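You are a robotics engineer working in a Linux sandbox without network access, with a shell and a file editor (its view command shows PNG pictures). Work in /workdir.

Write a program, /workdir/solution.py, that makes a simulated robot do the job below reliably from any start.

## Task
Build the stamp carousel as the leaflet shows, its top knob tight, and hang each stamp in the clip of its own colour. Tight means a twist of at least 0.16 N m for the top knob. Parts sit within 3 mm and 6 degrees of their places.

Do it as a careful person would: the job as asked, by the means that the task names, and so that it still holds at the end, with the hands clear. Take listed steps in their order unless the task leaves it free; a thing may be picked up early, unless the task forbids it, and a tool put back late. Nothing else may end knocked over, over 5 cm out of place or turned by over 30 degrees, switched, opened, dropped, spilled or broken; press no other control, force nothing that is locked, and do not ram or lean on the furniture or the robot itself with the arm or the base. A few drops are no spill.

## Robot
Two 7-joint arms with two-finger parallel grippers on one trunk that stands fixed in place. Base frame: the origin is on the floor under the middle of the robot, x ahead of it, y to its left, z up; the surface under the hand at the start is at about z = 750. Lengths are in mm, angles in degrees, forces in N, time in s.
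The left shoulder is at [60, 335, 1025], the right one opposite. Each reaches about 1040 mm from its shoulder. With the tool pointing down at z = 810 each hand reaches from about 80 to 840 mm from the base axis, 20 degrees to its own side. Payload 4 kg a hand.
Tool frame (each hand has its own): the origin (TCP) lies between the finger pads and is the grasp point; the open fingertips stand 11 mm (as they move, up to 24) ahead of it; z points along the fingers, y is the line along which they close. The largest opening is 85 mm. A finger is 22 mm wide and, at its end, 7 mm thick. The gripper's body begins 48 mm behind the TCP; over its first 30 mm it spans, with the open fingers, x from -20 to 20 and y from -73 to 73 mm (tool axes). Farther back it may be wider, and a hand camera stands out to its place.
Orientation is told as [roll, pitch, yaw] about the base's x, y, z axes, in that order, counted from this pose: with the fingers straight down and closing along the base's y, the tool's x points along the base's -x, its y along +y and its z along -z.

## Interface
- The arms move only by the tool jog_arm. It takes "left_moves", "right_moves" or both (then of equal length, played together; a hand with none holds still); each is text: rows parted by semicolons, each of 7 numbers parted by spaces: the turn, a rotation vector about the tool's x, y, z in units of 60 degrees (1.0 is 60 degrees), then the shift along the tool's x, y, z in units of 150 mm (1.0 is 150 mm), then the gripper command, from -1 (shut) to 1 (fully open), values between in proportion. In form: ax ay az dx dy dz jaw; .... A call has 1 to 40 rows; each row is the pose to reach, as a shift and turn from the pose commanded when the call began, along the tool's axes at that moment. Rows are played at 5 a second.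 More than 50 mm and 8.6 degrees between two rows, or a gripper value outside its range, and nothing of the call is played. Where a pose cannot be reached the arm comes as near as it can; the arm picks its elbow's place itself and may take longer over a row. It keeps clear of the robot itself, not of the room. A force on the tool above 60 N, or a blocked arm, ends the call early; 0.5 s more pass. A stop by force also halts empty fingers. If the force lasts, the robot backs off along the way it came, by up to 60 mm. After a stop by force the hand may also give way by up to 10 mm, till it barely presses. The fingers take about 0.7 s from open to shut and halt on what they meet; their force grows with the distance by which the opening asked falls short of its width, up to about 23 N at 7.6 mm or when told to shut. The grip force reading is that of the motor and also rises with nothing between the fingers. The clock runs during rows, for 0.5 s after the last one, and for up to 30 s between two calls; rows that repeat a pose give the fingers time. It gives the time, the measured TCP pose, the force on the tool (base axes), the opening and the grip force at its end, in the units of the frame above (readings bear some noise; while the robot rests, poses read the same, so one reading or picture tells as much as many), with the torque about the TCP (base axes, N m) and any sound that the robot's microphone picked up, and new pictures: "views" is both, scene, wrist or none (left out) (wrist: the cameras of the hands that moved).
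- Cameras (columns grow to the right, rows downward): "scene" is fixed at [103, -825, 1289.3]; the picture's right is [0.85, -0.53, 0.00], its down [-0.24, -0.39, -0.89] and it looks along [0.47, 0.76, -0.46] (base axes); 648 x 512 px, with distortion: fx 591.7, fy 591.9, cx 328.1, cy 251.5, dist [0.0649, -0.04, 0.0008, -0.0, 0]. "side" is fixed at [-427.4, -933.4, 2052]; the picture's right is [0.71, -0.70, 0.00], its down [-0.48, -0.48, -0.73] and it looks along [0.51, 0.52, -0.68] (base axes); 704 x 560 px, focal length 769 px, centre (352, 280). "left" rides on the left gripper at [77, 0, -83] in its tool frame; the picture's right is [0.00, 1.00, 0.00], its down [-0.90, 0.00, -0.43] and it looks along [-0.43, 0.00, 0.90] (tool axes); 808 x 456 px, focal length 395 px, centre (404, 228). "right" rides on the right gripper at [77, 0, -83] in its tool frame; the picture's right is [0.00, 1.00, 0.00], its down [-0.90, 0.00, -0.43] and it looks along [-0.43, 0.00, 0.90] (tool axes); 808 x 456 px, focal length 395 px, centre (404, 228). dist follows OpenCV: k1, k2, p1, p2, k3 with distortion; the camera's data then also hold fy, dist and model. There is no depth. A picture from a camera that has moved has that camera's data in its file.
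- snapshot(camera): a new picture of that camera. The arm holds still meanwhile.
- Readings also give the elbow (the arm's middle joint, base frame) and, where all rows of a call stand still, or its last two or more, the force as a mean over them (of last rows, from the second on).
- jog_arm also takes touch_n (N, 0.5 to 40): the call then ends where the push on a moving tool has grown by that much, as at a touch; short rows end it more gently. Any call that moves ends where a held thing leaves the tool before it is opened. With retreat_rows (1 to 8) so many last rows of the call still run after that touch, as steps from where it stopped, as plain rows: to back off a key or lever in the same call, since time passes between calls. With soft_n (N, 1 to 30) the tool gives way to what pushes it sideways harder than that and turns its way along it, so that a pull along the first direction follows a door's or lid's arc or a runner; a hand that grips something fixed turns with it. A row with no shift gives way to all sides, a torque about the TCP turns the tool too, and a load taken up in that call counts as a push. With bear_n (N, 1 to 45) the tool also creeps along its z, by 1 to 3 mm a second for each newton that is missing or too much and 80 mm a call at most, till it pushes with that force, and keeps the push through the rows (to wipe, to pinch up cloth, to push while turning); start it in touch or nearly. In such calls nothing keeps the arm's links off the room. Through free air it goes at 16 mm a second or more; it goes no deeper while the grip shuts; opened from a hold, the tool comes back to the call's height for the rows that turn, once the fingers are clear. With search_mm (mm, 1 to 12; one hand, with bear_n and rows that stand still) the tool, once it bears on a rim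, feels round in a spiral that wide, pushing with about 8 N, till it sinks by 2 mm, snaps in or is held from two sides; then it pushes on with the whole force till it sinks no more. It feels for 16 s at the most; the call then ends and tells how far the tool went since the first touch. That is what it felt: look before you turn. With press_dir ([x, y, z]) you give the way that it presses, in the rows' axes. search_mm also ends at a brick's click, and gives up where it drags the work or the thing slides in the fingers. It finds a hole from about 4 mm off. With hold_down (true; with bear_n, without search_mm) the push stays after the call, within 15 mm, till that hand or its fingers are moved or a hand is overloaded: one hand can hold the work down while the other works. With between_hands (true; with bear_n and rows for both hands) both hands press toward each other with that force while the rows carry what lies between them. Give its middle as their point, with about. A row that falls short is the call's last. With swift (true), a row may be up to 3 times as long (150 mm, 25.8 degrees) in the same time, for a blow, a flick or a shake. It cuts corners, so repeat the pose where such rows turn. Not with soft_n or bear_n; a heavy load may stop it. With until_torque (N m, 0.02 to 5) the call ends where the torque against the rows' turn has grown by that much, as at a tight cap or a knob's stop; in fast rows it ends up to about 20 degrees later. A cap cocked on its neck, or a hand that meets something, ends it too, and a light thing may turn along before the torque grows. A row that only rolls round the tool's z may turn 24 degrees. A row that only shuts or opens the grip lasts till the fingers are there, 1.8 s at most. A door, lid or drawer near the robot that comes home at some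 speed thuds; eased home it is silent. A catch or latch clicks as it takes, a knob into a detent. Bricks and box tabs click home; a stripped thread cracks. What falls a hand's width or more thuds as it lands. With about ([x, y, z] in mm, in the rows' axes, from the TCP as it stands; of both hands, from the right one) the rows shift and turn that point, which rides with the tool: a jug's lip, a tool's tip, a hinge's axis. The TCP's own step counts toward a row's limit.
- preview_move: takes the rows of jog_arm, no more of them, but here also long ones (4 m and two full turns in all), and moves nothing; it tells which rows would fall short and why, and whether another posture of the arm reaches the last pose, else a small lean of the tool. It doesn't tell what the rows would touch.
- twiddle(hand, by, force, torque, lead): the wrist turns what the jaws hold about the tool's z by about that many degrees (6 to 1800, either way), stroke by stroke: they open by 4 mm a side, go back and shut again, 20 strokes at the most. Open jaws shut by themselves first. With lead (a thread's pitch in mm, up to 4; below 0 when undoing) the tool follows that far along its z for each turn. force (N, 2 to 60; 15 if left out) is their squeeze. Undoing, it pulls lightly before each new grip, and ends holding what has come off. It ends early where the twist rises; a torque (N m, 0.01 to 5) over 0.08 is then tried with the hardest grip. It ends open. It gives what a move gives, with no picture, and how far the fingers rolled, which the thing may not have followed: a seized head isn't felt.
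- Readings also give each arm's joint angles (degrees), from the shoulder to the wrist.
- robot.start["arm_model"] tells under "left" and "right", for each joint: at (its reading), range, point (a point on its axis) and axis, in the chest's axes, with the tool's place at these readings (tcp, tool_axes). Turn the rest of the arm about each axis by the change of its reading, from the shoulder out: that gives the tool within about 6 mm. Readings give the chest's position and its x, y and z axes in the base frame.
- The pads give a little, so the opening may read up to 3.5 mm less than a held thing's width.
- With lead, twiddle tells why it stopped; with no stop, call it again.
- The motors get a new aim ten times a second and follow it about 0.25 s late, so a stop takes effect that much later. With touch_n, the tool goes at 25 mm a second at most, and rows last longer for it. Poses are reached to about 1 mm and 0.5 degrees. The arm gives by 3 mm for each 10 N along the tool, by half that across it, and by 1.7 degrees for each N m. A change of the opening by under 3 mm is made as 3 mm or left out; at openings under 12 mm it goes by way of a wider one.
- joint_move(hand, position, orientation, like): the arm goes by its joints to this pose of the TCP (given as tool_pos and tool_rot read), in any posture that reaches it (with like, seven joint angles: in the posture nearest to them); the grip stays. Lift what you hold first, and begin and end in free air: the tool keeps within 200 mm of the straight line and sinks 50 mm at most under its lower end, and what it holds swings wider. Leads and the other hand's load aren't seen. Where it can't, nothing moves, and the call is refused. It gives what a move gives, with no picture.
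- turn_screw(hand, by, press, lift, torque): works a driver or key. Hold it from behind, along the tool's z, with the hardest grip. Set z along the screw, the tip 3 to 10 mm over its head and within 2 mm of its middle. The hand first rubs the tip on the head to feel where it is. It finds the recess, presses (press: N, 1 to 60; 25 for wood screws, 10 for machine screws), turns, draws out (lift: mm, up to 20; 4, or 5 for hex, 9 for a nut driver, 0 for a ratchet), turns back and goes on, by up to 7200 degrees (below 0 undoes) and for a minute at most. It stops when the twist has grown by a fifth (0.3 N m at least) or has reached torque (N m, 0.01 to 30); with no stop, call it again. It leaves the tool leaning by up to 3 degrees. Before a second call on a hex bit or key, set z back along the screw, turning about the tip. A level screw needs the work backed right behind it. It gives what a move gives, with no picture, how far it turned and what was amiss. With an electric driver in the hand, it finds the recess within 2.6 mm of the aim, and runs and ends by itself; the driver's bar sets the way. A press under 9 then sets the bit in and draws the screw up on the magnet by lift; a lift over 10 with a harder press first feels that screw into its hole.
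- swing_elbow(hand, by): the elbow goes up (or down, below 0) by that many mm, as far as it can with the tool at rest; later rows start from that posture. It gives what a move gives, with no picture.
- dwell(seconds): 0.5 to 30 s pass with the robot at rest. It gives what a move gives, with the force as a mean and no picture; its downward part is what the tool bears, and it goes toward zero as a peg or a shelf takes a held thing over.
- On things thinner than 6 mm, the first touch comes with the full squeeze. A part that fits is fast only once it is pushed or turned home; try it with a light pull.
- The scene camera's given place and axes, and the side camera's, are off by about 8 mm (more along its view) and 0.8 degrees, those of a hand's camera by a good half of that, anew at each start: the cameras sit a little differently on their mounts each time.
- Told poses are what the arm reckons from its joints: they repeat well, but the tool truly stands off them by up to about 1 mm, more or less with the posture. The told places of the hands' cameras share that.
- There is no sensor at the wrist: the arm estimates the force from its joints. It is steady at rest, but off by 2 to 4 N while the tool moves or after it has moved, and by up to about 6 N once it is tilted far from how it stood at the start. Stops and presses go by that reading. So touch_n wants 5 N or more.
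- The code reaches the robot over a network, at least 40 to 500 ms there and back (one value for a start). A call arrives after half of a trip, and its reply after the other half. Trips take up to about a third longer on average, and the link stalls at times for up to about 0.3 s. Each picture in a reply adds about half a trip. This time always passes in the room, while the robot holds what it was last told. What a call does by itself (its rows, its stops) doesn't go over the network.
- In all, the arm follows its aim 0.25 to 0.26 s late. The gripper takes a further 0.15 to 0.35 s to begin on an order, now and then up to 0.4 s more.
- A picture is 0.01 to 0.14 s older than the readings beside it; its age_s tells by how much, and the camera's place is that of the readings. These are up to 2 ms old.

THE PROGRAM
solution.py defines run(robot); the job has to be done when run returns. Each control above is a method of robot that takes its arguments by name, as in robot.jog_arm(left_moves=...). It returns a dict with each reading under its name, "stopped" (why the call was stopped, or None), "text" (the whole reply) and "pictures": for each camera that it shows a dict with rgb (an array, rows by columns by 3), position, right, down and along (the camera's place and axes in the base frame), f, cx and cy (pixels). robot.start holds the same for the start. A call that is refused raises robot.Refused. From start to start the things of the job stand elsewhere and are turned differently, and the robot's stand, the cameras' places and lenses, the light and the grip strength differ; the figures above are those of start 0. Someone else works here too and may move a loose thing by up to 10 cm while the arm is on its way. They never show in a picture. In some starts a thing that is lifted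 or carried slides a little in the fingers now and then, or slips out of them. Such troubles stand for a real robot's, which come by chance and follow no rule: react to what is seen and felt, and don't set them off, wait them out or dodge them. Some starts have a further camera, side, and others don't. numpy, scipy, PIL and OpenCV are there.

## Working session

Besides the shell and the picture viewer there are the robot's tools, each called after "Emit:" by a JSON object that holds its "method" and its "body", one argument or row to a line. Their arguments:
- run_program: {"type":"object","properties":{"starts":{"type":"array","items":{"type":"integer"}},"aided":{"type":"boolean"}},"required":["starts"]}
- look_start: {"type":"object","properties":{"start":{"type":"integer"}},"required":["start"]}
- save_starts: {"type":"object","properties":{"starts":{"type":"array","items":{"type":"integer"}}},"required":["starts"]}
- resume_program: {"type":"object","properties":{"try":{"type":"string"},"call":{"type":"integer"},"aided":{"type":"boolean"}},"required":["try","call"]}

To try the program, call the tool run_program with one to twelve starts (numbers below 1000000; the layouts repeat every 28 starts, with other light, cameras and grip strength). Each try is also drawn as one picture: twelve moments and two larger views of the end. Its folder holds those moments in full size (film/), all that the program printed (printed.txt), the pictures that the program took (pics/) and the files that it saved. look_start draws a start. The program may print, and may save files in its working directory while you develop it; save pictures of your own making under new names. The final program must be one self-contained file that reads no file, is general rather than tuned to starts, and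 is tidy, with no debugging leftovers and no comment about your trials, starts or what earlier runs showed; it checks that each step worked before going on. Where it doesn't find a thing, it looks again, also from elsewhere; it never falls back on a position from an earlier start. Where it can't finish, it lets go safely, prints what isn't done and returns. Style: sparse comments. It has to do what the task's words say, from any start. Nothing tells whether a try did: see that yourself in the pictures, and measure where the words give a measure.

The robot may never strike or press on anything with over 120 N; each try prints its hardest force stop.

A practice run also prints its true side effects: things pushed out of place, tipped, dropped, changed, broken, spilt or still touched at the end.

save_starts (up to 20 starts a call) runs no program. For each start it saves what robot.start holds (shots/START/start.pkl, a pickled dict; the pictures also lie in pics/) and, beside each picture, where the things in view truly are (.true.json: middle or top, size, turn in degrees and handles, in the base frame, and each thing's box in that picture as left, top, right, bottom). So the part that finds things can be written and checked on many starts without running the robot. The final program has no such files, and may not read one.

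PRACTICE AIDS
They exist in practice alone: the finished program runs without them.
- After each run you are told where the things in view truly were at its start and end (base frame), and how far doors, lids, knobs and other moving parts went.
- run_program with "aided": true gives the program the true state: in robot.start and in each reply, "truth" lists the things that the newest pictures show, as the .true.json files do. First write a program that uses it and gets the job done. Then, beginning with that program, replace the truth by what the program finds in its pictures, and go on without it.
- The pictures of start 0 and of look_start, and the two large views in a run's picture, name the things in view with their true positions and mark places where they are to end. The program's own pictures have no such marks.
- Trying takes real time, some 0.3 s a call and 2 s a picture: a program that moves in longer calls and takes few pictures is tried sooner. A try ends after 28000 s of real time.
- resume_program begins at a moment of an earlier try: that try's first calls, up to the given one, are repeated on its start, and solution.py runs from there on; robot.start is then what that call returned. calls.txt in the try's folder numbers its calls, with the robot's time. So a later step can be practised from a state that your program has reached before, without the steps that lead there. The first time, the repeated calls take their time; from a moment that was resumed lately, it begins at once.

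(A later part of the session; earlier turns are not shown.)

View /workdir/tmp/a.png

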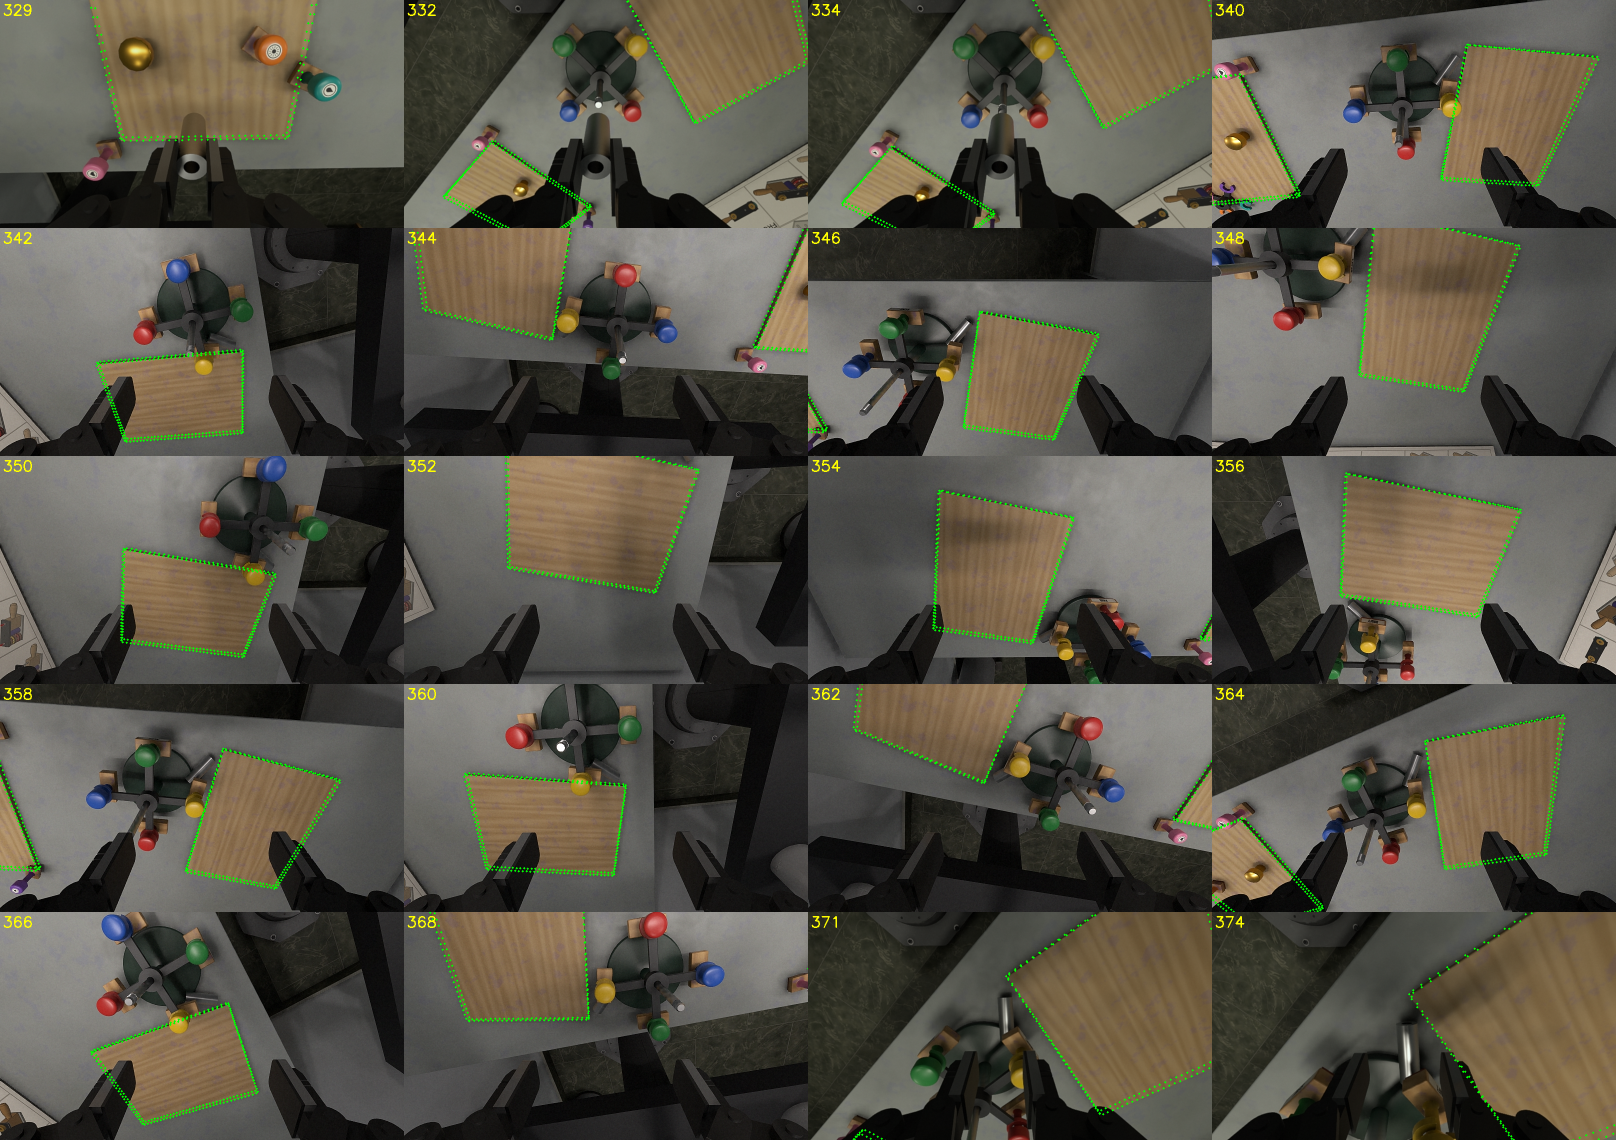

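```bash
cd /workdir; cat src/h_plan.py
```

```text
REACH = 590
SLANTED = 0, -25, 25, -45, 45, -58, 58, -34, 34
ANY_TILT = -90, 90, -65, 65, -115, 115, -125, 125, -135, 135
# Slants at which a part is put down. An upturned wheel is set on edge, so that it tips over the right way up.
LYING, ON_EDGE = (90, 102), 72


class Planner(Watch):
    """Chooses grips, arms and ways."""

    # When a step drags on, the costs get a random part, up to unrest, so that the next attempt differs.
    site, unrest = None, 0.0

    def rated(self, part, grips):
        """The grips for which there is room, with their costs, the cheapest first."""
        options = []
        for cost, grip in grips:
            tool = grip.tool(part.pose)
            if (lean(-tool.R) > 62 or self.scene.hand_room(tool, grip.width, []) < 1
                    or self.scene.hand_room(tool, grip.width + 3 * (not grip.firm), [part]) < -0.7):
                continue
            for rank, spare in enumerate((24, 12, 6) if is_elusive(part) else (12, 6)):
                grip.opening = grip.width + spare
                room = min(self.scene.hand_room(backed(tool, back), grip.opening, self.scene.besides(part)) + 1.5 * (not back)
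                           for back in (0, 12, 24, 45))
                if room > 2.5 and self.scene.hand_room(tool, grip.opening, [part]) > 1:
                    sideways = abs(tool.R[2, 1]) * (across(part.pose.R[:, 2]) > 0.7)
                    cost += 30 / room + lean(-tool.R) ** 2 / 600 + 3 * rank + 8 * sideways
                    options.append((cost + self.dice.uniform(0, self.unrest), grip))
                    break
        return sorted(options, key=lambda option: option[0])

    def grips(self, part, tilts):
        """Ways to take the part by its band where it lies."""
        spins = range(0, 360, 15)
        if across(part.pose.R[:, 2]) > 0.7:
            spins = heading(part.pose.R[2]) + np.array([0, 180, 14, -14, 166, -166, 28, -28, 152, -152])
        bands = part.shape.bands if lean(part.pose.R) > 135 else part.shape.bands[:1]
        return self.rated(part, [(tilt ** 2 / 600 * (abs(tilt) < 60), band_grip(part, band, spin, tilt))
                                 for band, spin, tilt in itertools.product(bands, spins, tilts)])

    def pinches(self, part, firm=False):
        """Ways to get hold of the part at all: best along or across its axis, or squarely across a clip."""
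        waists = np.outer(np.linspace(7, part.shape.height - 7, round(part.shape.height / 14)), UP)
        if is_wheel(part):
            waists = [14 * UP] + [part.shape.reach * toward(90 * k) + 2.5 * UP for k in range(4)]
        options = []
        for how in itertools.product(waists, range(0, 360, 15), (0, 25, 45, 60)):
            grip = pinch(part, *how, firm)
            if grip:
                jaws = grip.pose.R[1]
                skew = jaws[2] ** 2 * (1 - jaws[2] ** 2) + abs(jaws[:2] @ unit(grip.waist[:2]))
                options.append((30 * skew, grip))
        return self.rated(part, options)

    def pick_route(self, arm, part, grip):
        tool = grip.tool(part.pose)
        route = arm.route([backed(tool, 45), tool])
        if not route or not any(arm.lifts(route.hover, route.posture)):
            return None
        if part is self.foot or part.mounted or not grip.firm:
            return route
        lifted = [part.pose + rise * UP for rise in (70, 45, 20)]
        posture, strain = arm.trace(route.posture, [tool, grip.tool(lifted[0])])
        if strain == math.inf or not self.clear_way(part, grip, lifted, self.loose(), 0.5):
            return None
        if arm.trace(posture, [arm.perch(tool, CARRY[2])])[0] is None:
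            route.cost += math.inf if is_wheel(part) else 12
        return route

    def clear_way(self, part, grip, places, skip=(), need=2.5):
        """The tool poses that take the part through the places, if hand and part have room."""
        things = self.scene.besides(part)
        way = places[:1] + [pose for a, b in zip(places, places[1:]) for pose in a.path(b, 15)]
        for pose in way[::-1]:
            if (self.scene.hand_room(grip.tool(pose), grip.width + 9 * (pose is way[-1]), things) < need
                    or self.scene.part_room(part.at(pose), [thing for thing in things if thing not in skip]) < need):
                return None
        return [grip.tool(pose) for pose in places]

    def lowest_hold(self, grip, seat):
        """Where a part must be let go, since the spindle would meet the hand."""
        for rise in range(0, 70, 2):
            if self.scene.hand_room(grip.tool(seat + rise * UP), grip.width + 9, [self.foot]) > 2:
                break
        return seat + rise * UP

    def spindle_route(self, arm, part, grip):
        stack = [other for other in self.mounted() if not is_stamp(other)] + [self.foot]
        spins = -135 * arm.side - heading(grip.pose.R[0]) + np.array([0, 30, -30, 60, -60, 90, -90, 135, -135, 180])
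        if part.shape is SMALL_WHEEL:
            spins = [heading(self.as_shown(part).R[:, 0])]
        routes = []
        for spin in spins if abs(grip.tilt()) < 15 else ():
            hover = Pose(self.foot.pose.p + UP * (SPINDLE_TOP + 18), yawed(spin))
            seat = Pose(self.foot.pose.p + UP * STACK[part.name], hover.R)
            tools = self.clear_way(part, grip, [hover, self.lowest_hold(grip, seat)], stack, 1.9)
            routes += filter(None, [tools and arm.route(tools)])
            if routes and routes[-1].cost < 1:
                break
        return min(routes, key=lambda route: route.cost, default=None)

    def clip_way(self, stamp, spin=None):
        """The stamp's poses before its clip, in its mouth and in its seat; by default with the least turn."""
        seat, period = self.seat(stamp), 180 if stamp.shape is LARGE_STAMP else 90
        if spin is None:
            spin = period * round((heading(stamp.pose.R[:, 0]) - heading(seat.R[:, 0])) / period)
        return [spun(seat + shift, spin) for shift in (10 * UP - 29 * seat.R[:, 1], 10 * UP, 0 * UP)]

    def as_shown(self, part):
        """The part's seat, with the turn that the leaflet shows."""
        if part.shape is SMALL_WHEEL:
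            return Pose(self.seat(part).p, yawed(heading(self.parts["large wheel"].pose.R[:, 0]) + 45))
        return self.clip_way(part)[2] if is_stamp(part) else self.seat(part)

    def clip_route(self, arm, stamp, grip):
        routes, large = [], stamp.shape is LARGE_STAMP
        for spin in (0, 180) if large else (0, 90, 180, 270):
            way = self.clip_way(stamp, spin)
            tools = self.clear_way(stamp, grip, [way[0] + 30 * UP] + way, [self.wheel_of(stamp)])
            route = tools and arm.route(tools)
            if route:
                askew = wrap(heading(tools[0].R[:, 0]) - heading(way[0].p - way[1].p), 180)
                route.cost += abs(askew) / 6 + spin / 6 * large
                routes.append(route)
        return min(routes, key=lambda route: route.cost, default=None)

    def mount_route(self, arm, part, grip):
        return (self.clip_route if is_stamp(part) else self.spindle_route)(arm, part, grip)

    def free_spots(self, arm, part, avoid=None):
        """Roomy level places within the arm's easy reach and off the carousel's ground, the best first."""
        places = grid(np.arange(250, 700, 15.0), np.arange(-480, 480, 15.0), [0])
        radius = np.hypot(*part.shape.cloud[:, :2].T).max() + 4
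        things = [other.cloud()[::25] for other in self.scene.besides(part)] + [self.scene.cloth[::3]]
        room = np.linalg.norm(places[:, None, :2] - np.vstack(things)[:, :2], axis=-1).min(1) - radius
        reach = np.hypot(*(places - arm.chain.shoulder)[:, :2].T)
        costs = np.hypot(*(places - part.centre)[:, :2].T) / 90 + 300 / np.clip(room, 1, 70) + abs(reach - 450) / 50
        costs += self.dice.uniform(0, self.unrest, len(costs))
        berth = radius + (80 if is_wheel(part) else 135)
        fit_for = (room > 12) & (reach > 310) & (reach < 600) & (off_line(places, self.foot.pose.p, self.site) > berth)
        if avoid is not None:
            fit_for &= off_line(places, avoid.centre, avoid.centre) > (50 if avoid is part else 155)
        spots = []
        for place in places[fit_for][np.argsort(costs[fit_for])]:
            floor = self.scene.floor(place, radius) or is_wheel(part) and self.scene.inside(place) > 30 and TABLE + BOARD
            if floor and all(across(place - spot) > 40 for spot in spots):
                spots.append(place + floor * UP)
                if len(spots) == 8:
                    break
        return spots

    def can_raise(self, part, pose):
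        """Whether the part, once laid there, can easily be taken aslant to be stood up."""
        before, part.pose = part.pose, pose
        routes = (self.pick_route(arm, part, grip) for _, grip in self.grips(part, (-45, 45))[:2] for arm in self.arms)
        able = any(route and route.cost < 4 for route in routes)
        part.pose = before
        return able

    def rest_route(self, arm, part, grip, slant, spots):
        """A way to put the part down on one of the spots, with its axis at that slant; None is just as it is held."""
        tilt = 0 if slant is None else grip.tilt() - math.copysign(slant, grip.tilt())
        for rank, spot in enumerate(spots if abs(tilt) < 65 else ()):
            inward, routes = heading(arm.chain.shoulder - spot), []
            for side in inward + (tilt > 0) * 180 + np.array([0, 40, -40, 80, -80, 120, -120, 180]):
                R = hand_down(side, tilt) @ grip.pose.R
                R = shortest_turn(R[:, 2], UP) @ R if slant == 0 else R
                low = lowest(part.shape, R[None])[0] - 5 * (slant is None)
                pose = Pose(spot - R @ part.shape.centre * (1, 1, 0) - UP * low, R)
                tools = self.clear_way(part, grip, [pose + 35 * UP, pose], need=1 if slant != 0 or is_wheel(part) else 5)
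                if slant == ON_EDGE and grip.tool(pose).p[2] < pose.p[2]:
                    return None
                if tools and self.scene.hand_room(backed(tools[1], 45), grip.width + 9, self.scene.besides(part)) > 5:
                    route = arm.route(tools)
                    if route and (slant not in LYING or self.can_raise(part, pose)):
                        routes.append(route)
                if routes and routes[-1].cost < 2:
                    break
            if routes:
                best = min(routes, key=lambda route: route.cost)
                best.cost += rank / 2
                return best
        return None

    def plan(self, part, grips, onward):
        """The cheapest (cost, route, grip) with which the part can be taken and then carried on, or None."""
        plans = []
        for cost, grip in grips:
            best = min((plan[0] for plan in plans), default=math.inf)
            if cost > best - 0.5 or len(plans) >= 24:
                break
            for arm in self.arms:
                pick = self.pick_route(arm, part, grip)
                total = pick and cost + pick.cost + max(0, across(part.centre - arm.chain.shoulder) - 550) / 20
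                rest = pick and total < best and onward(arm, part, grip)
                if rest:
                    plans.append((total + rest.cost + self.dice.uniform(0, self.unrest), pick, grip))
        return min(plans, key=lambda plan: plan[0], default=None)

    def plan_shift(self, part, avoid=None):
        """A plan that stands the part up on a free spot or, failing that, lays it there."""
        spots = {arm: self.free_spots(arm, part, avoid) for arm in self.arms}
        if is_wheel(part) and lean(part.pose.R) > 90:
            return self.plan(part, self.pinches(part, True),
                             lambda arm, _, grip: self.rest_route(arm, part, grip, ON_EDGE, spots[arm]))
        poses = [part.pose]
        if is_elusive(part):
            poses.append(part.pose @ Pose(UP * SLEEVE, turn([180, 0, 0])))
        for slant, tilts in (0, (0,)), (0, SLANTED), *((slant, ANY_TILT) for slant in LYING):
            plans = []
            for part.pose in poses:
                plan = self.plan(part, self.grips(part, tilts),
                                 lambda arm, _, grip: self.rest_route(arm, part, grip, slant, spots[arm]))
                plans += [(plan, part.pose)] if plan else []
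            if plans:
                plan, part.pose = min(plans, key=lambda entry: entry[0][0])
                return plan
        return None

    def hindrances(self, part):
        """The neighbours without which the part could be taken, the worst first."""
        near = [other for other in self.loose() if other is not part and across(other.centre - part.centre) < 150]
        everything, self.scene.parts = self.scene.parts, self.scene.besides(*near)
        plan = near and self.plan_shift(part)
        self.scene.parts = everything
        if not plan:
            return []
        _, route, grip = plan
        rooms = {other: min(self.scene.hand_room(tool, grip.opening, [other]) for tool in (route.hover, route.goal))
                 + across(other.centre - part.centre) / 10 for other in near}
        return sorted(near, key=rooms.get)[:3]

    def drag_route(self, arm, part, grip):
        """A level pull that takes the part clear of its neighbours; the hover is where it sets out."""
        others = self.scene.besides(part)
        things = np.vstack([other.cloud()[::25] for other in others] + [self.scene.cloth[::3]])
        ends = [part.centre + length * toward(angle) for length in (55, 90) for angle in range(0, 360, 20)]
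        ends = [end for end in ends if self.scene.inside(end) > min(-15, self.scene.inside(part.centre) + 70)]
        rooms = [min(off_line(things, end, end).min(), 70) + min(across(end - self.foot.pose.p), 190) / 2 for end in ends]
        for k, rise in itertools.product(np.argsort(rooms)[::-1][:12], (12, 3)):
            start = part.pose + rise * UP
            way = start.path(start + (ends[k] - part.centre), 10)
            if all(self.scene.hand_room(grip.tool(pose), grip.width, others) > 1
                   and self.scene.part_room(part.at(pose), others + self.scene.boards) > -1 for pose in [start] + way):
                tools, pick = [grip.tool(start), grip.tool(way[-1])], self.pick_route(arm, part, grip)
                if arm.trace(arm.joints if arm.held else pick.posture, tools + [backed(tools[1], 45)])[1] < math.inf:
                    return Route(arm, tools[0], None, tools[1], (165 - rooms[k]) / 8)
        return None

    def in_the_way(self, site):
        """Loose parts that would hinder the foot on its way to that site, or the work there."""
        found = []
        for part in self.loose():
            points = part.cloud()[::9]
            needed = 70 if part.name in ("first sleeve", "large wheel") else 112
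            needed += 30 * (lean(part.pose.R) > 45)
            path = off_line(points, self.foot.pose.p, site).min() if across(site - self.foot.pose.p) > 1 else math.inf
            if off_line(points, site, site).min() < needed or path < 70:
                found.append(part)
        return found

    def choose_site(self):
        """Where to build: both arms must reach all round the spindle."""
        here = self.foot.pose.p
        places = [place for place in grid(np.arange(400, 620, 15.0), np.arange(-120, 121, 15.0), [here[2]])
                  if self.scene.floor(place, 70) == TABLE]

        def cost(place):
            far = max(across(place - arm.chain.shoulder) for arm in self.arms)
            moving = 0 if place is here else 5 + across(place - here) / 100 + max(0, far - 530) / 40
            return moving + 3 * len(self.in_the_way(place)) + max(0, far - REACH)

        self.site = min([here] + places, key=cost)
```

```bash
cd /workdir; cat src/d_view.py; sed -n 95,176p src/b_shape.py
```

```text
LENS = Pose((77, 0, -82.7), Rotation.from_euler("xyz", [-25.48, 0, 90], degrees=True).as_matrix())

CORNERS = grid((-1, 1), (-1, 1), (-1, 1))
# Hue and its spread, least and most saturation, least and most brightness against the table's grey.
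PAINTS = {
    "red": (1, 7, 0.42, 2, 0.35, 9), "yellow": (45, 5, 0.56, 2, 0.35, 9), "green": (124, 19, 0.3, 2, 0.25, 9),
    "blue": (224, 10, 0.34, 2, 0.3, 9), "pink": (337, 9, 0.24, 0.7, 0.5, 9), "orange": (23, 5, 0.55, 2, 0.7, 9),
    "teal": (179, 12, 0.32, 2, 0.35, 9), "purple": (270, 13, 0.28, 2, 0.35, 9), "brass": (40, 7, 0.55, 2, 0.2, 9),
    "wood": (29, 8, 0.2, 0.66, 0.2, 9), "black": (0, 999, -1, 0.3, -1, 0.7), "table": (0, 999, -1, 0.1, 0.45, 1.6),
    "cloth": (50, 30, 0.06, 0.22, 1.0, 9),
}


def like_paint(hsv, name, shade=1.0):
    hue, saturation, value = np.moveaxis(hsv, -1, 0)
    tone, spread, pale, deep, dark, bright = PAINTS[name]
    like = np.exp(-0.5 * (wrap(hue - tone) / spread) ** 2)
    for inside in (saturation - pale, deep - saturation, 0.4 * (value / shade - dark), 0.4 * (bright - value)):
        like *= np.clip(inside / 0.1 + 0.5, 0, 1)
    return like


class Camera:
    """How a hand's camera truly sits on its mount, and its colour cast."""

    def __init__(self):
        self.error, self.grey = np.zeros(6), np.full(3, 120, np.float32)


class View:
    def __init__(self, picture, camera, opening):
        u, _, vt = np.linalg.svd(np.array([picture["right"], picture["down"], picture["along"]]).T)
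        self.told = Pose(picture["position"], u @ vt)
        self.tool = self.told @ LENS.inverse()
        self.camera, self.opening, self.rgb = camera, opening, np.asarray(picture["rgb"])
        self.focal, self.middle = picture["f"], np.array([picture["cx"], picture["cy"]]) - 0.5
        self.size = np.array(self.rgb.shape[1::-1])
        self.image = cv2.GaussianBlur(self.rgb.astype(np.float32), (0, 0), 0.6)
        self.maps = {}
        self.remount()

    def remount(self):
        self.eye = self.told @ Pose().nudged(self.camera.error)
        self.free = np.ones(self.rgb.shape[:2], np.uint8)
        for centre, half in list(zip(*hand_boxes(self.opening)))[:8]:
            corners = self.pixels(self.tool(centre + (half + 0.8) * CORNERS))
            cv2.fillConvexPoly(self.free, cv2.convexHull(np.rint(corners).astype(np.int32)), 0)

    def pixels(self, points):
        q = self.eye.local(points)
        return q[..., :2] / np.maximum(q[..., 2:], 1) * self.focal + self.middle

    def shows(self, points):
        """Which points lie in the picture and not behind the fingers."""
        uv = self.pixels(points)
        inside = ((uv > 3) & (uv < self.size - 4)).all(-1)
        seen = inside & (self.pick(self.free, uv) > 0)
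        near = inside & ~seen & (self.tool.local(points)[..., 2] < 30)
        if near.any():
            eye = self.tool.local(self.eye.p)
            ray = 1 / (self.tool.local(points[near]) - eye + 1e-6)[:, None]
            centre, half = (b[:8] for b in hand_boxes(self.opening))
            a, b = (centre - half - 0.6 - eye) * ray, (centre + half + 0.6 - eye) * ray
            enter, leave = np.minimum(a, b).max(-1), np.maximum(a, b).min(-1)
            seen[near] = ~((enter < leave) & (enter > 0) & (enter < 1)).any(1)
        return seen

    def pick(self, image, uv):
        u, v = np.moveaxis(np.clip(np.rint(uv), 0, self.size - 1).astype(int), -1, 0)
        return image[v, u]

    def normals(self, points, tangents):
        uv = self.pixels(points)
        return uv, unit(self.pixels(points + tangents * 0.5) - uv)[:, ::-1] * [1, -1]

    def edges(self, points, tangents, reach):
        """For each model edge point: the picture's edge nearby, its normal and its strength."""
        uv, normal = self.normals(points, tangents)
        k = np.arange(-reach - 2, reach + 3)
        side = normal[:, None, None, ::-1] * [-1, 1] * np.array([[-1], [0], [1.0]])
        at = (uv[:, None, None] + normal[:, None, None] * k[:, None, None] + side).astype(np.float32)
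        line = cv2.remap(self.image, at.reshape(len(uv), -1, 2), None, cv2.INTER_LINEAR, borderMode=cv2.BORDER_REPLICATE)
        line = line.reshape(len(uv), len(k), 3, 3).mean(2)
        step = line[:, 2:] - line[:, :-2]
        step += 0.7 * (step - step.mean(-1, keepdims=True))
        step = np.linalg.norm(step, axis=-1) / (line.mean((1, 2))[:, None] + 25)
        a, b, c, k = step[:, :-2], step[:, 1:-1], step[:, 2:], k[2:-2]
        merit = np.where((b >= a) & (b > c), np.sqrt(b) * np.exp(-0.5 * (k / (0.8 * reach)) ** 2), 0)
        rows, j = np.arange(len(uv)), merit.argmax(1)
        a, b, c = a[rows, j], b[rows, j], c[rows, j]
        off = np.clip(k[j] + (a - c) / np.minimum(2 * (a - 2 * b + c), -1e-6), -reach - 1, reach + 1)
        return uv + normal * off[:, None], normal, np.clip((b - 0.05) / 0.25, 0, 1) * (merit[rows, j] > 0)

    def contrast(self, uv, normal):
        """Strength, 0 to 1, of edges with that normal at or next to those pixels."""
        if "edges" not in self.maps:
            light = cv2.GaussianBlur(self.image.mean(-1), (0, 0), 2) + 25
            image = self.image + 0.7 * (self.image - self.image.mean(-1, keepdims=True))
            gx, gy = (cv2.Sobel(image, -1, *d, scale=0.25) for d in ((1, 0), (0, 1)))
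            xx, xy, yy = (np.einsum("ijk,ijk->ij", a, b) / light ** 2 for a, b in ((gx, gx), (gx, gy), (gy, gy)))
            ways = [toward(22.5 * k)[:2].tolist() for k in range(8)]
            steps = [np.sqrt(np.maximum(c * c * xx + 2 * c * s * xy + s * s * yy, 0)) for c, s in ways]
            maps = [np.clip((steps[k] - 1.3 * steps[k - 4] - 0.04) * 1000, 0, 255).astype(np.uint8) for k in range(8)]
            self.maps["edges"] = np.dstack([m // 2 + cv2.dilate(m, np.ones((3, 3))) // 2 for m in maps])
        way = np.rint(np.arctan2(normal[:, 1], normal[:, 0]) * 8 / math.pi).astype(int) % 8
        u, v = np.moveaxis(np.clip(np.rint(uv), 0, self.size - 1).astype(int), -1, 0)
        return self.maps["edges"][v, u, way] / np.float32(255)

    def paint(self, name):
        """How like that paint each pixel is, 0 to 255."""
        if name not in self.maps:
            self.maps[name] = (like_paint(self.hsv(self.image), name) * 255).astype(np.uint8)
        return self.maps[name]

    def hsv(self, rgb):
        return cv2.cvtColor(rgb / self.camera.grey, cv2.COLOR_RGB2HSV)

    def colours(self, points):
        return self.hsv(self.pick(self.image, self.pixels(points))[None])[0]


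class Part:
    def __init__(self, name, shape, colours=(), pose=None, label=0.0):
        self.name, self.shape, self.colours, self.pose = name, shape, colours, pose
        self.mounted, self.trusted, self.label = False, False, label

    @property
    def centre(self):
        return self.pose(self.shape.centre)

    def cloud(self):
        return self.pose(self.shape.cloud)

    def at(self, pose):
        return Part(self.name, self.shape, self.colours, pose, self.label)


def unhidden(points, view, others):
    seen = view.shows(points)
    for other in others:
        if seen.any():
            seen[seen] = ~other.shape.hides(other.pose.local(points[seen]), other.pose.local(view.eye.p))
    return seen


def in_front(part, view, others):
    """The other parts that may cover this one in the view."""
    ray = unit(part.centre - view.eye.p)
    return [other for other in others if other is not part and other.name != part.name
            and np.linalg.norm(cross(other.centre - view.eye.p, ray)) < other.shape.radius + part.shape.radius]


def outline(part, view, others=()):
    """Edge points in the part's frame, their directions and weights, and the share of the outline in view."""
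    eye = part.pose.local(view.eye.p)
    i, weight = part.shape.outline(eye)
    edges = np.c_[part.shape.points[i], part.shape.tangents[i], weight]
    if part.label > 1 and unit(eye)[1] < -0.2:
        edges = np.vstack([edges, LABEL[~part.shape.hides(LABEL[:, :3], eye)]])
    seen = edges[unhidden(part.pose(edges[:, :3]), view, in_front(part, view, others))]
    return seen[:, :3], seen[:, 3:6], seen[:, 6], seen[:, 6].sum() / edges[:, 6].sum()


def pad_edges(opening):
    tip, inner, outer = fingertip(opening) - 0.7, opening / 2 - 0.25, opening / 2 + 7.6
    ends = np.array([[(9.5, inner, tip), (9.5, outer, tip)], [(9.5, outer, tip), (9.8, outer + 0.1, tip - 7.4)],
                     [(9.5, inner, tip), (-9.5, inner, tip)], [(-9.5, inner, tip), (-11.1, inner + 0.5, tip - 36.8)]])
    a, b = np.vstack([ends, ends * [1, -1, 1]]).transpose(1, 0, 2)
    t = np.linspace(0.12, 0.88, 12)[:, None, None]
    return (a + (b - a) * t).reshape(-1, 3), np.tile(unit(b - a), (12, 1))


class Prior:
    """What is known of a part's pose: spreads in mm and degrees along some axes, about one of its points."""

    def __init__(self, part, spread, axes=np.eye(3), pivot=None):
        self.part, self.pose = part, part.pose
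        self.pivot = part.shape.centre if pivot is None else pivot
        self.weight = np.kron(np.eye(2), axes.T) / np.array(spread, float)[:, None]

    def error(self):
        now = self.part.pose
        return self.weight @ np.r_[now(self.pivot) - self.pose(self.pivot), turn_of(now.R @ self.pose.R.T)]

    def move(self, x):
        R = turn(x[3:]) @ self.part.pose.R
        self.part.pose = Pose(self.part.pose(self.pivot) + x[:3] - R @ self.pivot, R)


def fit(priors, views, reaches=(4, 3, 2), others=(), calibrate=False):
    """Moves the parts, and if asked the cameras' mounts, till their outlines lie on the pictures' edges."""
    cameras = list({view.camera: 0 for view in views}) if calibrate else []
    size = 6 * (len(priors) + len(cameras))
    mount_weight = np.diag([1 / 5.0] * 3 + [1 / 0.4] * 3)
    for reach in reaches:
        matches = []
        for view in views:
            for k, prior in enumerate(priors):
                part = prior.part
                if (abs(view.pixels(part.centre) - view.middle) < view.size / 2 + 3 * part.shape.radius).all():
                    points, tangents, weight, _ = outline(part, view, others)
                    if len(points) > 5:
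                        uv, normal, strength = view.edges(part.pose(points), tangents @ part.pose.R.T, reach)
                        matches.append((view, k, points, uv, normal, weight * strength ** 2))
            if calibrate and view.opening > 80:
                points, tangents = pad_edges(view.opening)
                uv, normal, strength = view.edges(view.tool(points), tangents @ view.tool.R.T, reach)
                matches.append((view, None, view.tool(points), uv, normal, 0.3 * strength ** 2))
        for _ in range(4):
            H, g = np.zeros((size, size)), np.zeros(size)
            for view, k, points, uv, normal, weight in matches:
                X = points if k is None else priors[k].part.pose(points)
                q = view.eye.local(X)
                miss = ((view.pixels(X) - uv) * normal).sum(1)
                slope = np.c_[normal, -(normal * q[:, :2]).sum(1) / q[:, 2]] * view.focal / q[:, 2:]
                J = np.zeros((len(X), size))
                if k is not None:
                    push, lever = slope @ view.eye.R.T, X - priors[k].part.pose(priors[k].pivot)
                    J[:, 6 * k:6 * k + 6] = np.c_[push, np.radians(cross(lever, push))]
                if calibrate:
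                    c = 6 * (len(priors) + cameras.index(view.camera))
                    J[:, c:c + 6] = -np.c_[slope, np.radians(cross(q, slope))]
                weight = weight / (1 + (miss / (0.3 * reach)) ** 2)
                H += J.T @ (J * weight[:, None])
                g += J.T @ (miss * weight)
            known = [(p.weight, p.error()) for p in priors] + [(mount_weight, mount_weight @ c.error) for c in cameras]
            for k, (W, error) in enumerate(known):
                H[6 * k:6 * k + 6, 6 * k:6 * k + 6] += W.T @ W
                g[6 * k:6 * k + 6] += W.T @ error
            step = -np.linalg.solve(H, g).reshape(-1, 6)
            for prior, x in zip(priors, step):
                prior.move(x)
            for camera, x in zip(cameras, step[len(priors):]):
                camera.error = camera.error + x
            for view in views if calibrate else ():
                view.remount()


def calibrate_on_pads(views):
    """The open fingers tell where the camera sits on the hand."""
    first, steps = views[0], np.arange(-18, 18.1, 1.2)
    points, tangents = pad_edges(first.opening)
    points, shifts = first.tool(points), grid(steps, steps, steps)
    normal = first.normals(points, tangents @ first.tool.R.T)[1]
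    uv = first.pixels(points - (shifts @ first.eye.R.T)[:, None])
    score = sum(view.contrast(uv, normal).mean(1) for view in views)
    first.camera.error = first.camera.error + np.r_[shifts[score.argmax()], 0, 0, 0]
    for view in views:
        view.remount()
    fit([], views, (5, 3, 2), calibrate=True)
    def hides(self, points, eye):
        """Which points lie behind this shape; all in its own frame."""
        ray, to_centre = unit(eye - points), self.centre - points
        middle = (ray * to_centre).sum(1)
        chord = np.sqrt(np.maximum(self.radius ** 2 + middle ** 2 - (to_centre ** 2).sum(1), 0))
        t, end = np.maximum(middle - chord, 1.5), middle + chord
        hidden = np.zeros(len(points), bool)
        live = np.flatnonzero(t < end)
        while len(live):
            steps = t[live, None] + [0, 2, 4]
            gap = self.gap(points[live, None] + ray[live, None] * steps[..., None])
            hidden[live] = gap.min(1) < -0.35
            t[live] += 4 + np.maximum(gap[:, 2], 2)
            live = live[~hidden[live] & (t[live] < end[live])]
        return hidden

    def outline(self, eye):
        """The edge points seen from there, and their weights."""
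        ray = eye - self.points
        a, b = (self.face1 * ray).sum(1) > 0, (self.face2 * ray).sum(1) > 0
        i = np.flatnonzero((a != b) | (self.sharp & a & b))
        i = i[~self.hides(self.points[i], eye)]
        broadside = np.linalg.norm(cross(self.tangents[i], unit(ray[i])), axis=1)
        return i, self.length[i] * broadside * np.where(a[i] != b[i], 1, 0.45)


HUB, SLEEVE, FOOT_TOP, SPINDLE_TOP = 17.0, 52.0, 18.0, 167.5


def wheel_shape(reach):
    solids = [Lathe([(4.25, 0), (14, 0), (14, HUB), (4.25, HUB), (4.25, 0)], "black")]
    for k in range(4):
        way, half = toward(90 * k)[:2], (reach - 26) / 2
        solids.append(Box(*((5, half) if k % 2 else (half, 5)), 0, 5, "black", way * reach / 2))
        solids.append(Lathe([(8, 0), (14, 0), (14, 5), (8, 5), (8, 0)], str(k), way * reach, 45, 90 * k, 20))
    shape = Shape(*solids)
    shape.reach, shape.bands = reach, [(12.5, 14, 5.5)]
    return shape


def stamp_shape(hx, hy, block, neck, head, radius, height):
    handle = [(0, block), (6.4, block), (5, block + 2.7), (5, neck), (radius, head), (radius, height - 3.8),
              (radius - 0.6, height - 1.2), (radius - 2.1, height), (0, height)]
    shape = Shape(Box(hx - 1, hy - 1.1, 0, 3, "rubber"), Box(hx, hy, 3, block, "wood"), Lathe(handle, "0"))
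    shape.head, shape.bands = head, [((head + height - 3.8) / 2, radius, 6)]
    shape.length[shape.points[:, 2] > block + 0.1] *= 1.5
    shape.length[(np.hypot(*shape.points[:, :2].T) < 7) & (shape.points[:, 2] < neck)] *= 2
    shape.seat = neck + (head - neck) * 3 / (radius - 5)
    return shape


FOOT = Shape(Lathe([(0, 0), (59.7, 0), (59.7, 8), (58.5, 9.3), (9, 16), (0, 16)], "enamel", sides=72),
             Lathe([(0, 14), (3.75, 14), (3.75, SPINDLE_TOP - 2.5), (2.7, SPINDLE_TOP), (0, SPINDLE_TOP)], "steel", sides=24))
TUBE = Shape(Lathe([(4.2, 0), (9, 0), (9, SLEEVE), (4.2, SLEEVE), (4.2, 0)], "steel"))
KNOB = Shape(Lathe([(0, 10), (4, 10), (4, 0), (9, 0), (9, 13), (14.7, 16.5), (14.7, 26), (8, 28.2), (0, 29)], "0"))
PLANK = Shape(Box(135, 105, 0, BOARD, "wood"), pitch=8)
LARGE_WHEEL, SMALL_WHEEL = wheel_shape(64), wheel_shape(40)
LARGE_STAMP = stamp_shape(23.2, 10.2, 15.8, 38, 45.5, 12.5, 60)
SMALL_STAMP = stamp_shape(12.2, 12.2, 10.4, 29.5, 36, 11.3, 50.5)
SMALL_STAMP.paints[np.linalg.norm(SMALL_STAMP.skin - UP * SMALL_STAMP.height, axis=1) < 7] = "label"
LARGE_STAMP.paints[(abs(LARGE_STAMP.normals[:, 1]) > 0.9) & (LARGE_STAMP.paints == "wood")] = "label"
LABEL = np.array([(x, -10.2, z, 1, 0, 0, 0.7) for x in np.linspace(-19, 19, 16) for z in (4.7, 14.2)]
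                 + [(x, -10.2, z, 0, 0, 1, 1) for x in (-20.2, 20.2) for z in (6, 8.3, 10.6, 13)])
# Where the pads may close on a part: height on its axis, radius there, and how far the fingertips reach past.
TUBE.bands, KNOB.bands, FOOT.bands = [(SLEEVE - 10, 9, 5)], [(21.3, 14.7, 6), (5, 9, 4.5)], [(SPINDLE_TOP - 24, 3.75, 10)]


def fingertip(opening):
    """How far the fingertips stand ahead of the TCP."""
    return math.sqrt(57.5 ** 2 - (min(opening, 85) / 2 - 5.5) ** 2) - 33


def hand_boxes(opening):
    """Centres and half sizes of the boxes that hold the hand, in the tool frame."""
    y, tip = opening / 2, fingertip(opening)
    finger = [(-11, 11, y, y + 7.8, tip - 37.5, tip), (-7.5, 7.5, y + 4, y + 13, tip - 45, tip - 7),
              (-17.5, 17.5, y + 2, y + 28, tip - 58, tip - 36), (-17.5, 17.5, 12, max(y + 40, 68), -90, tip - 55)]
    body = [(-20, 20, -42, 42, -100, -48), (-38, 38, -38, 38, -170, -98), (-46, 46, -46, 46, -330, -140),
            (-54, -30, -25, 25, -118, -83), (62, 100, -15, 15, -114, -81), (30, 75, -15, 15, -125, -98),
            (35, 85, -47, 47, -168, -137)]
    boxes = np.array(finger + [(a, b, -d, -c, e, f) for a, b, c, d, e, f in finger] + body, float)
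    return (boxes[:, ::2] + boxes[:, 1::2]) / 2, (boxes[:, 1::2] - boxes[:, ::2]) / 2
```

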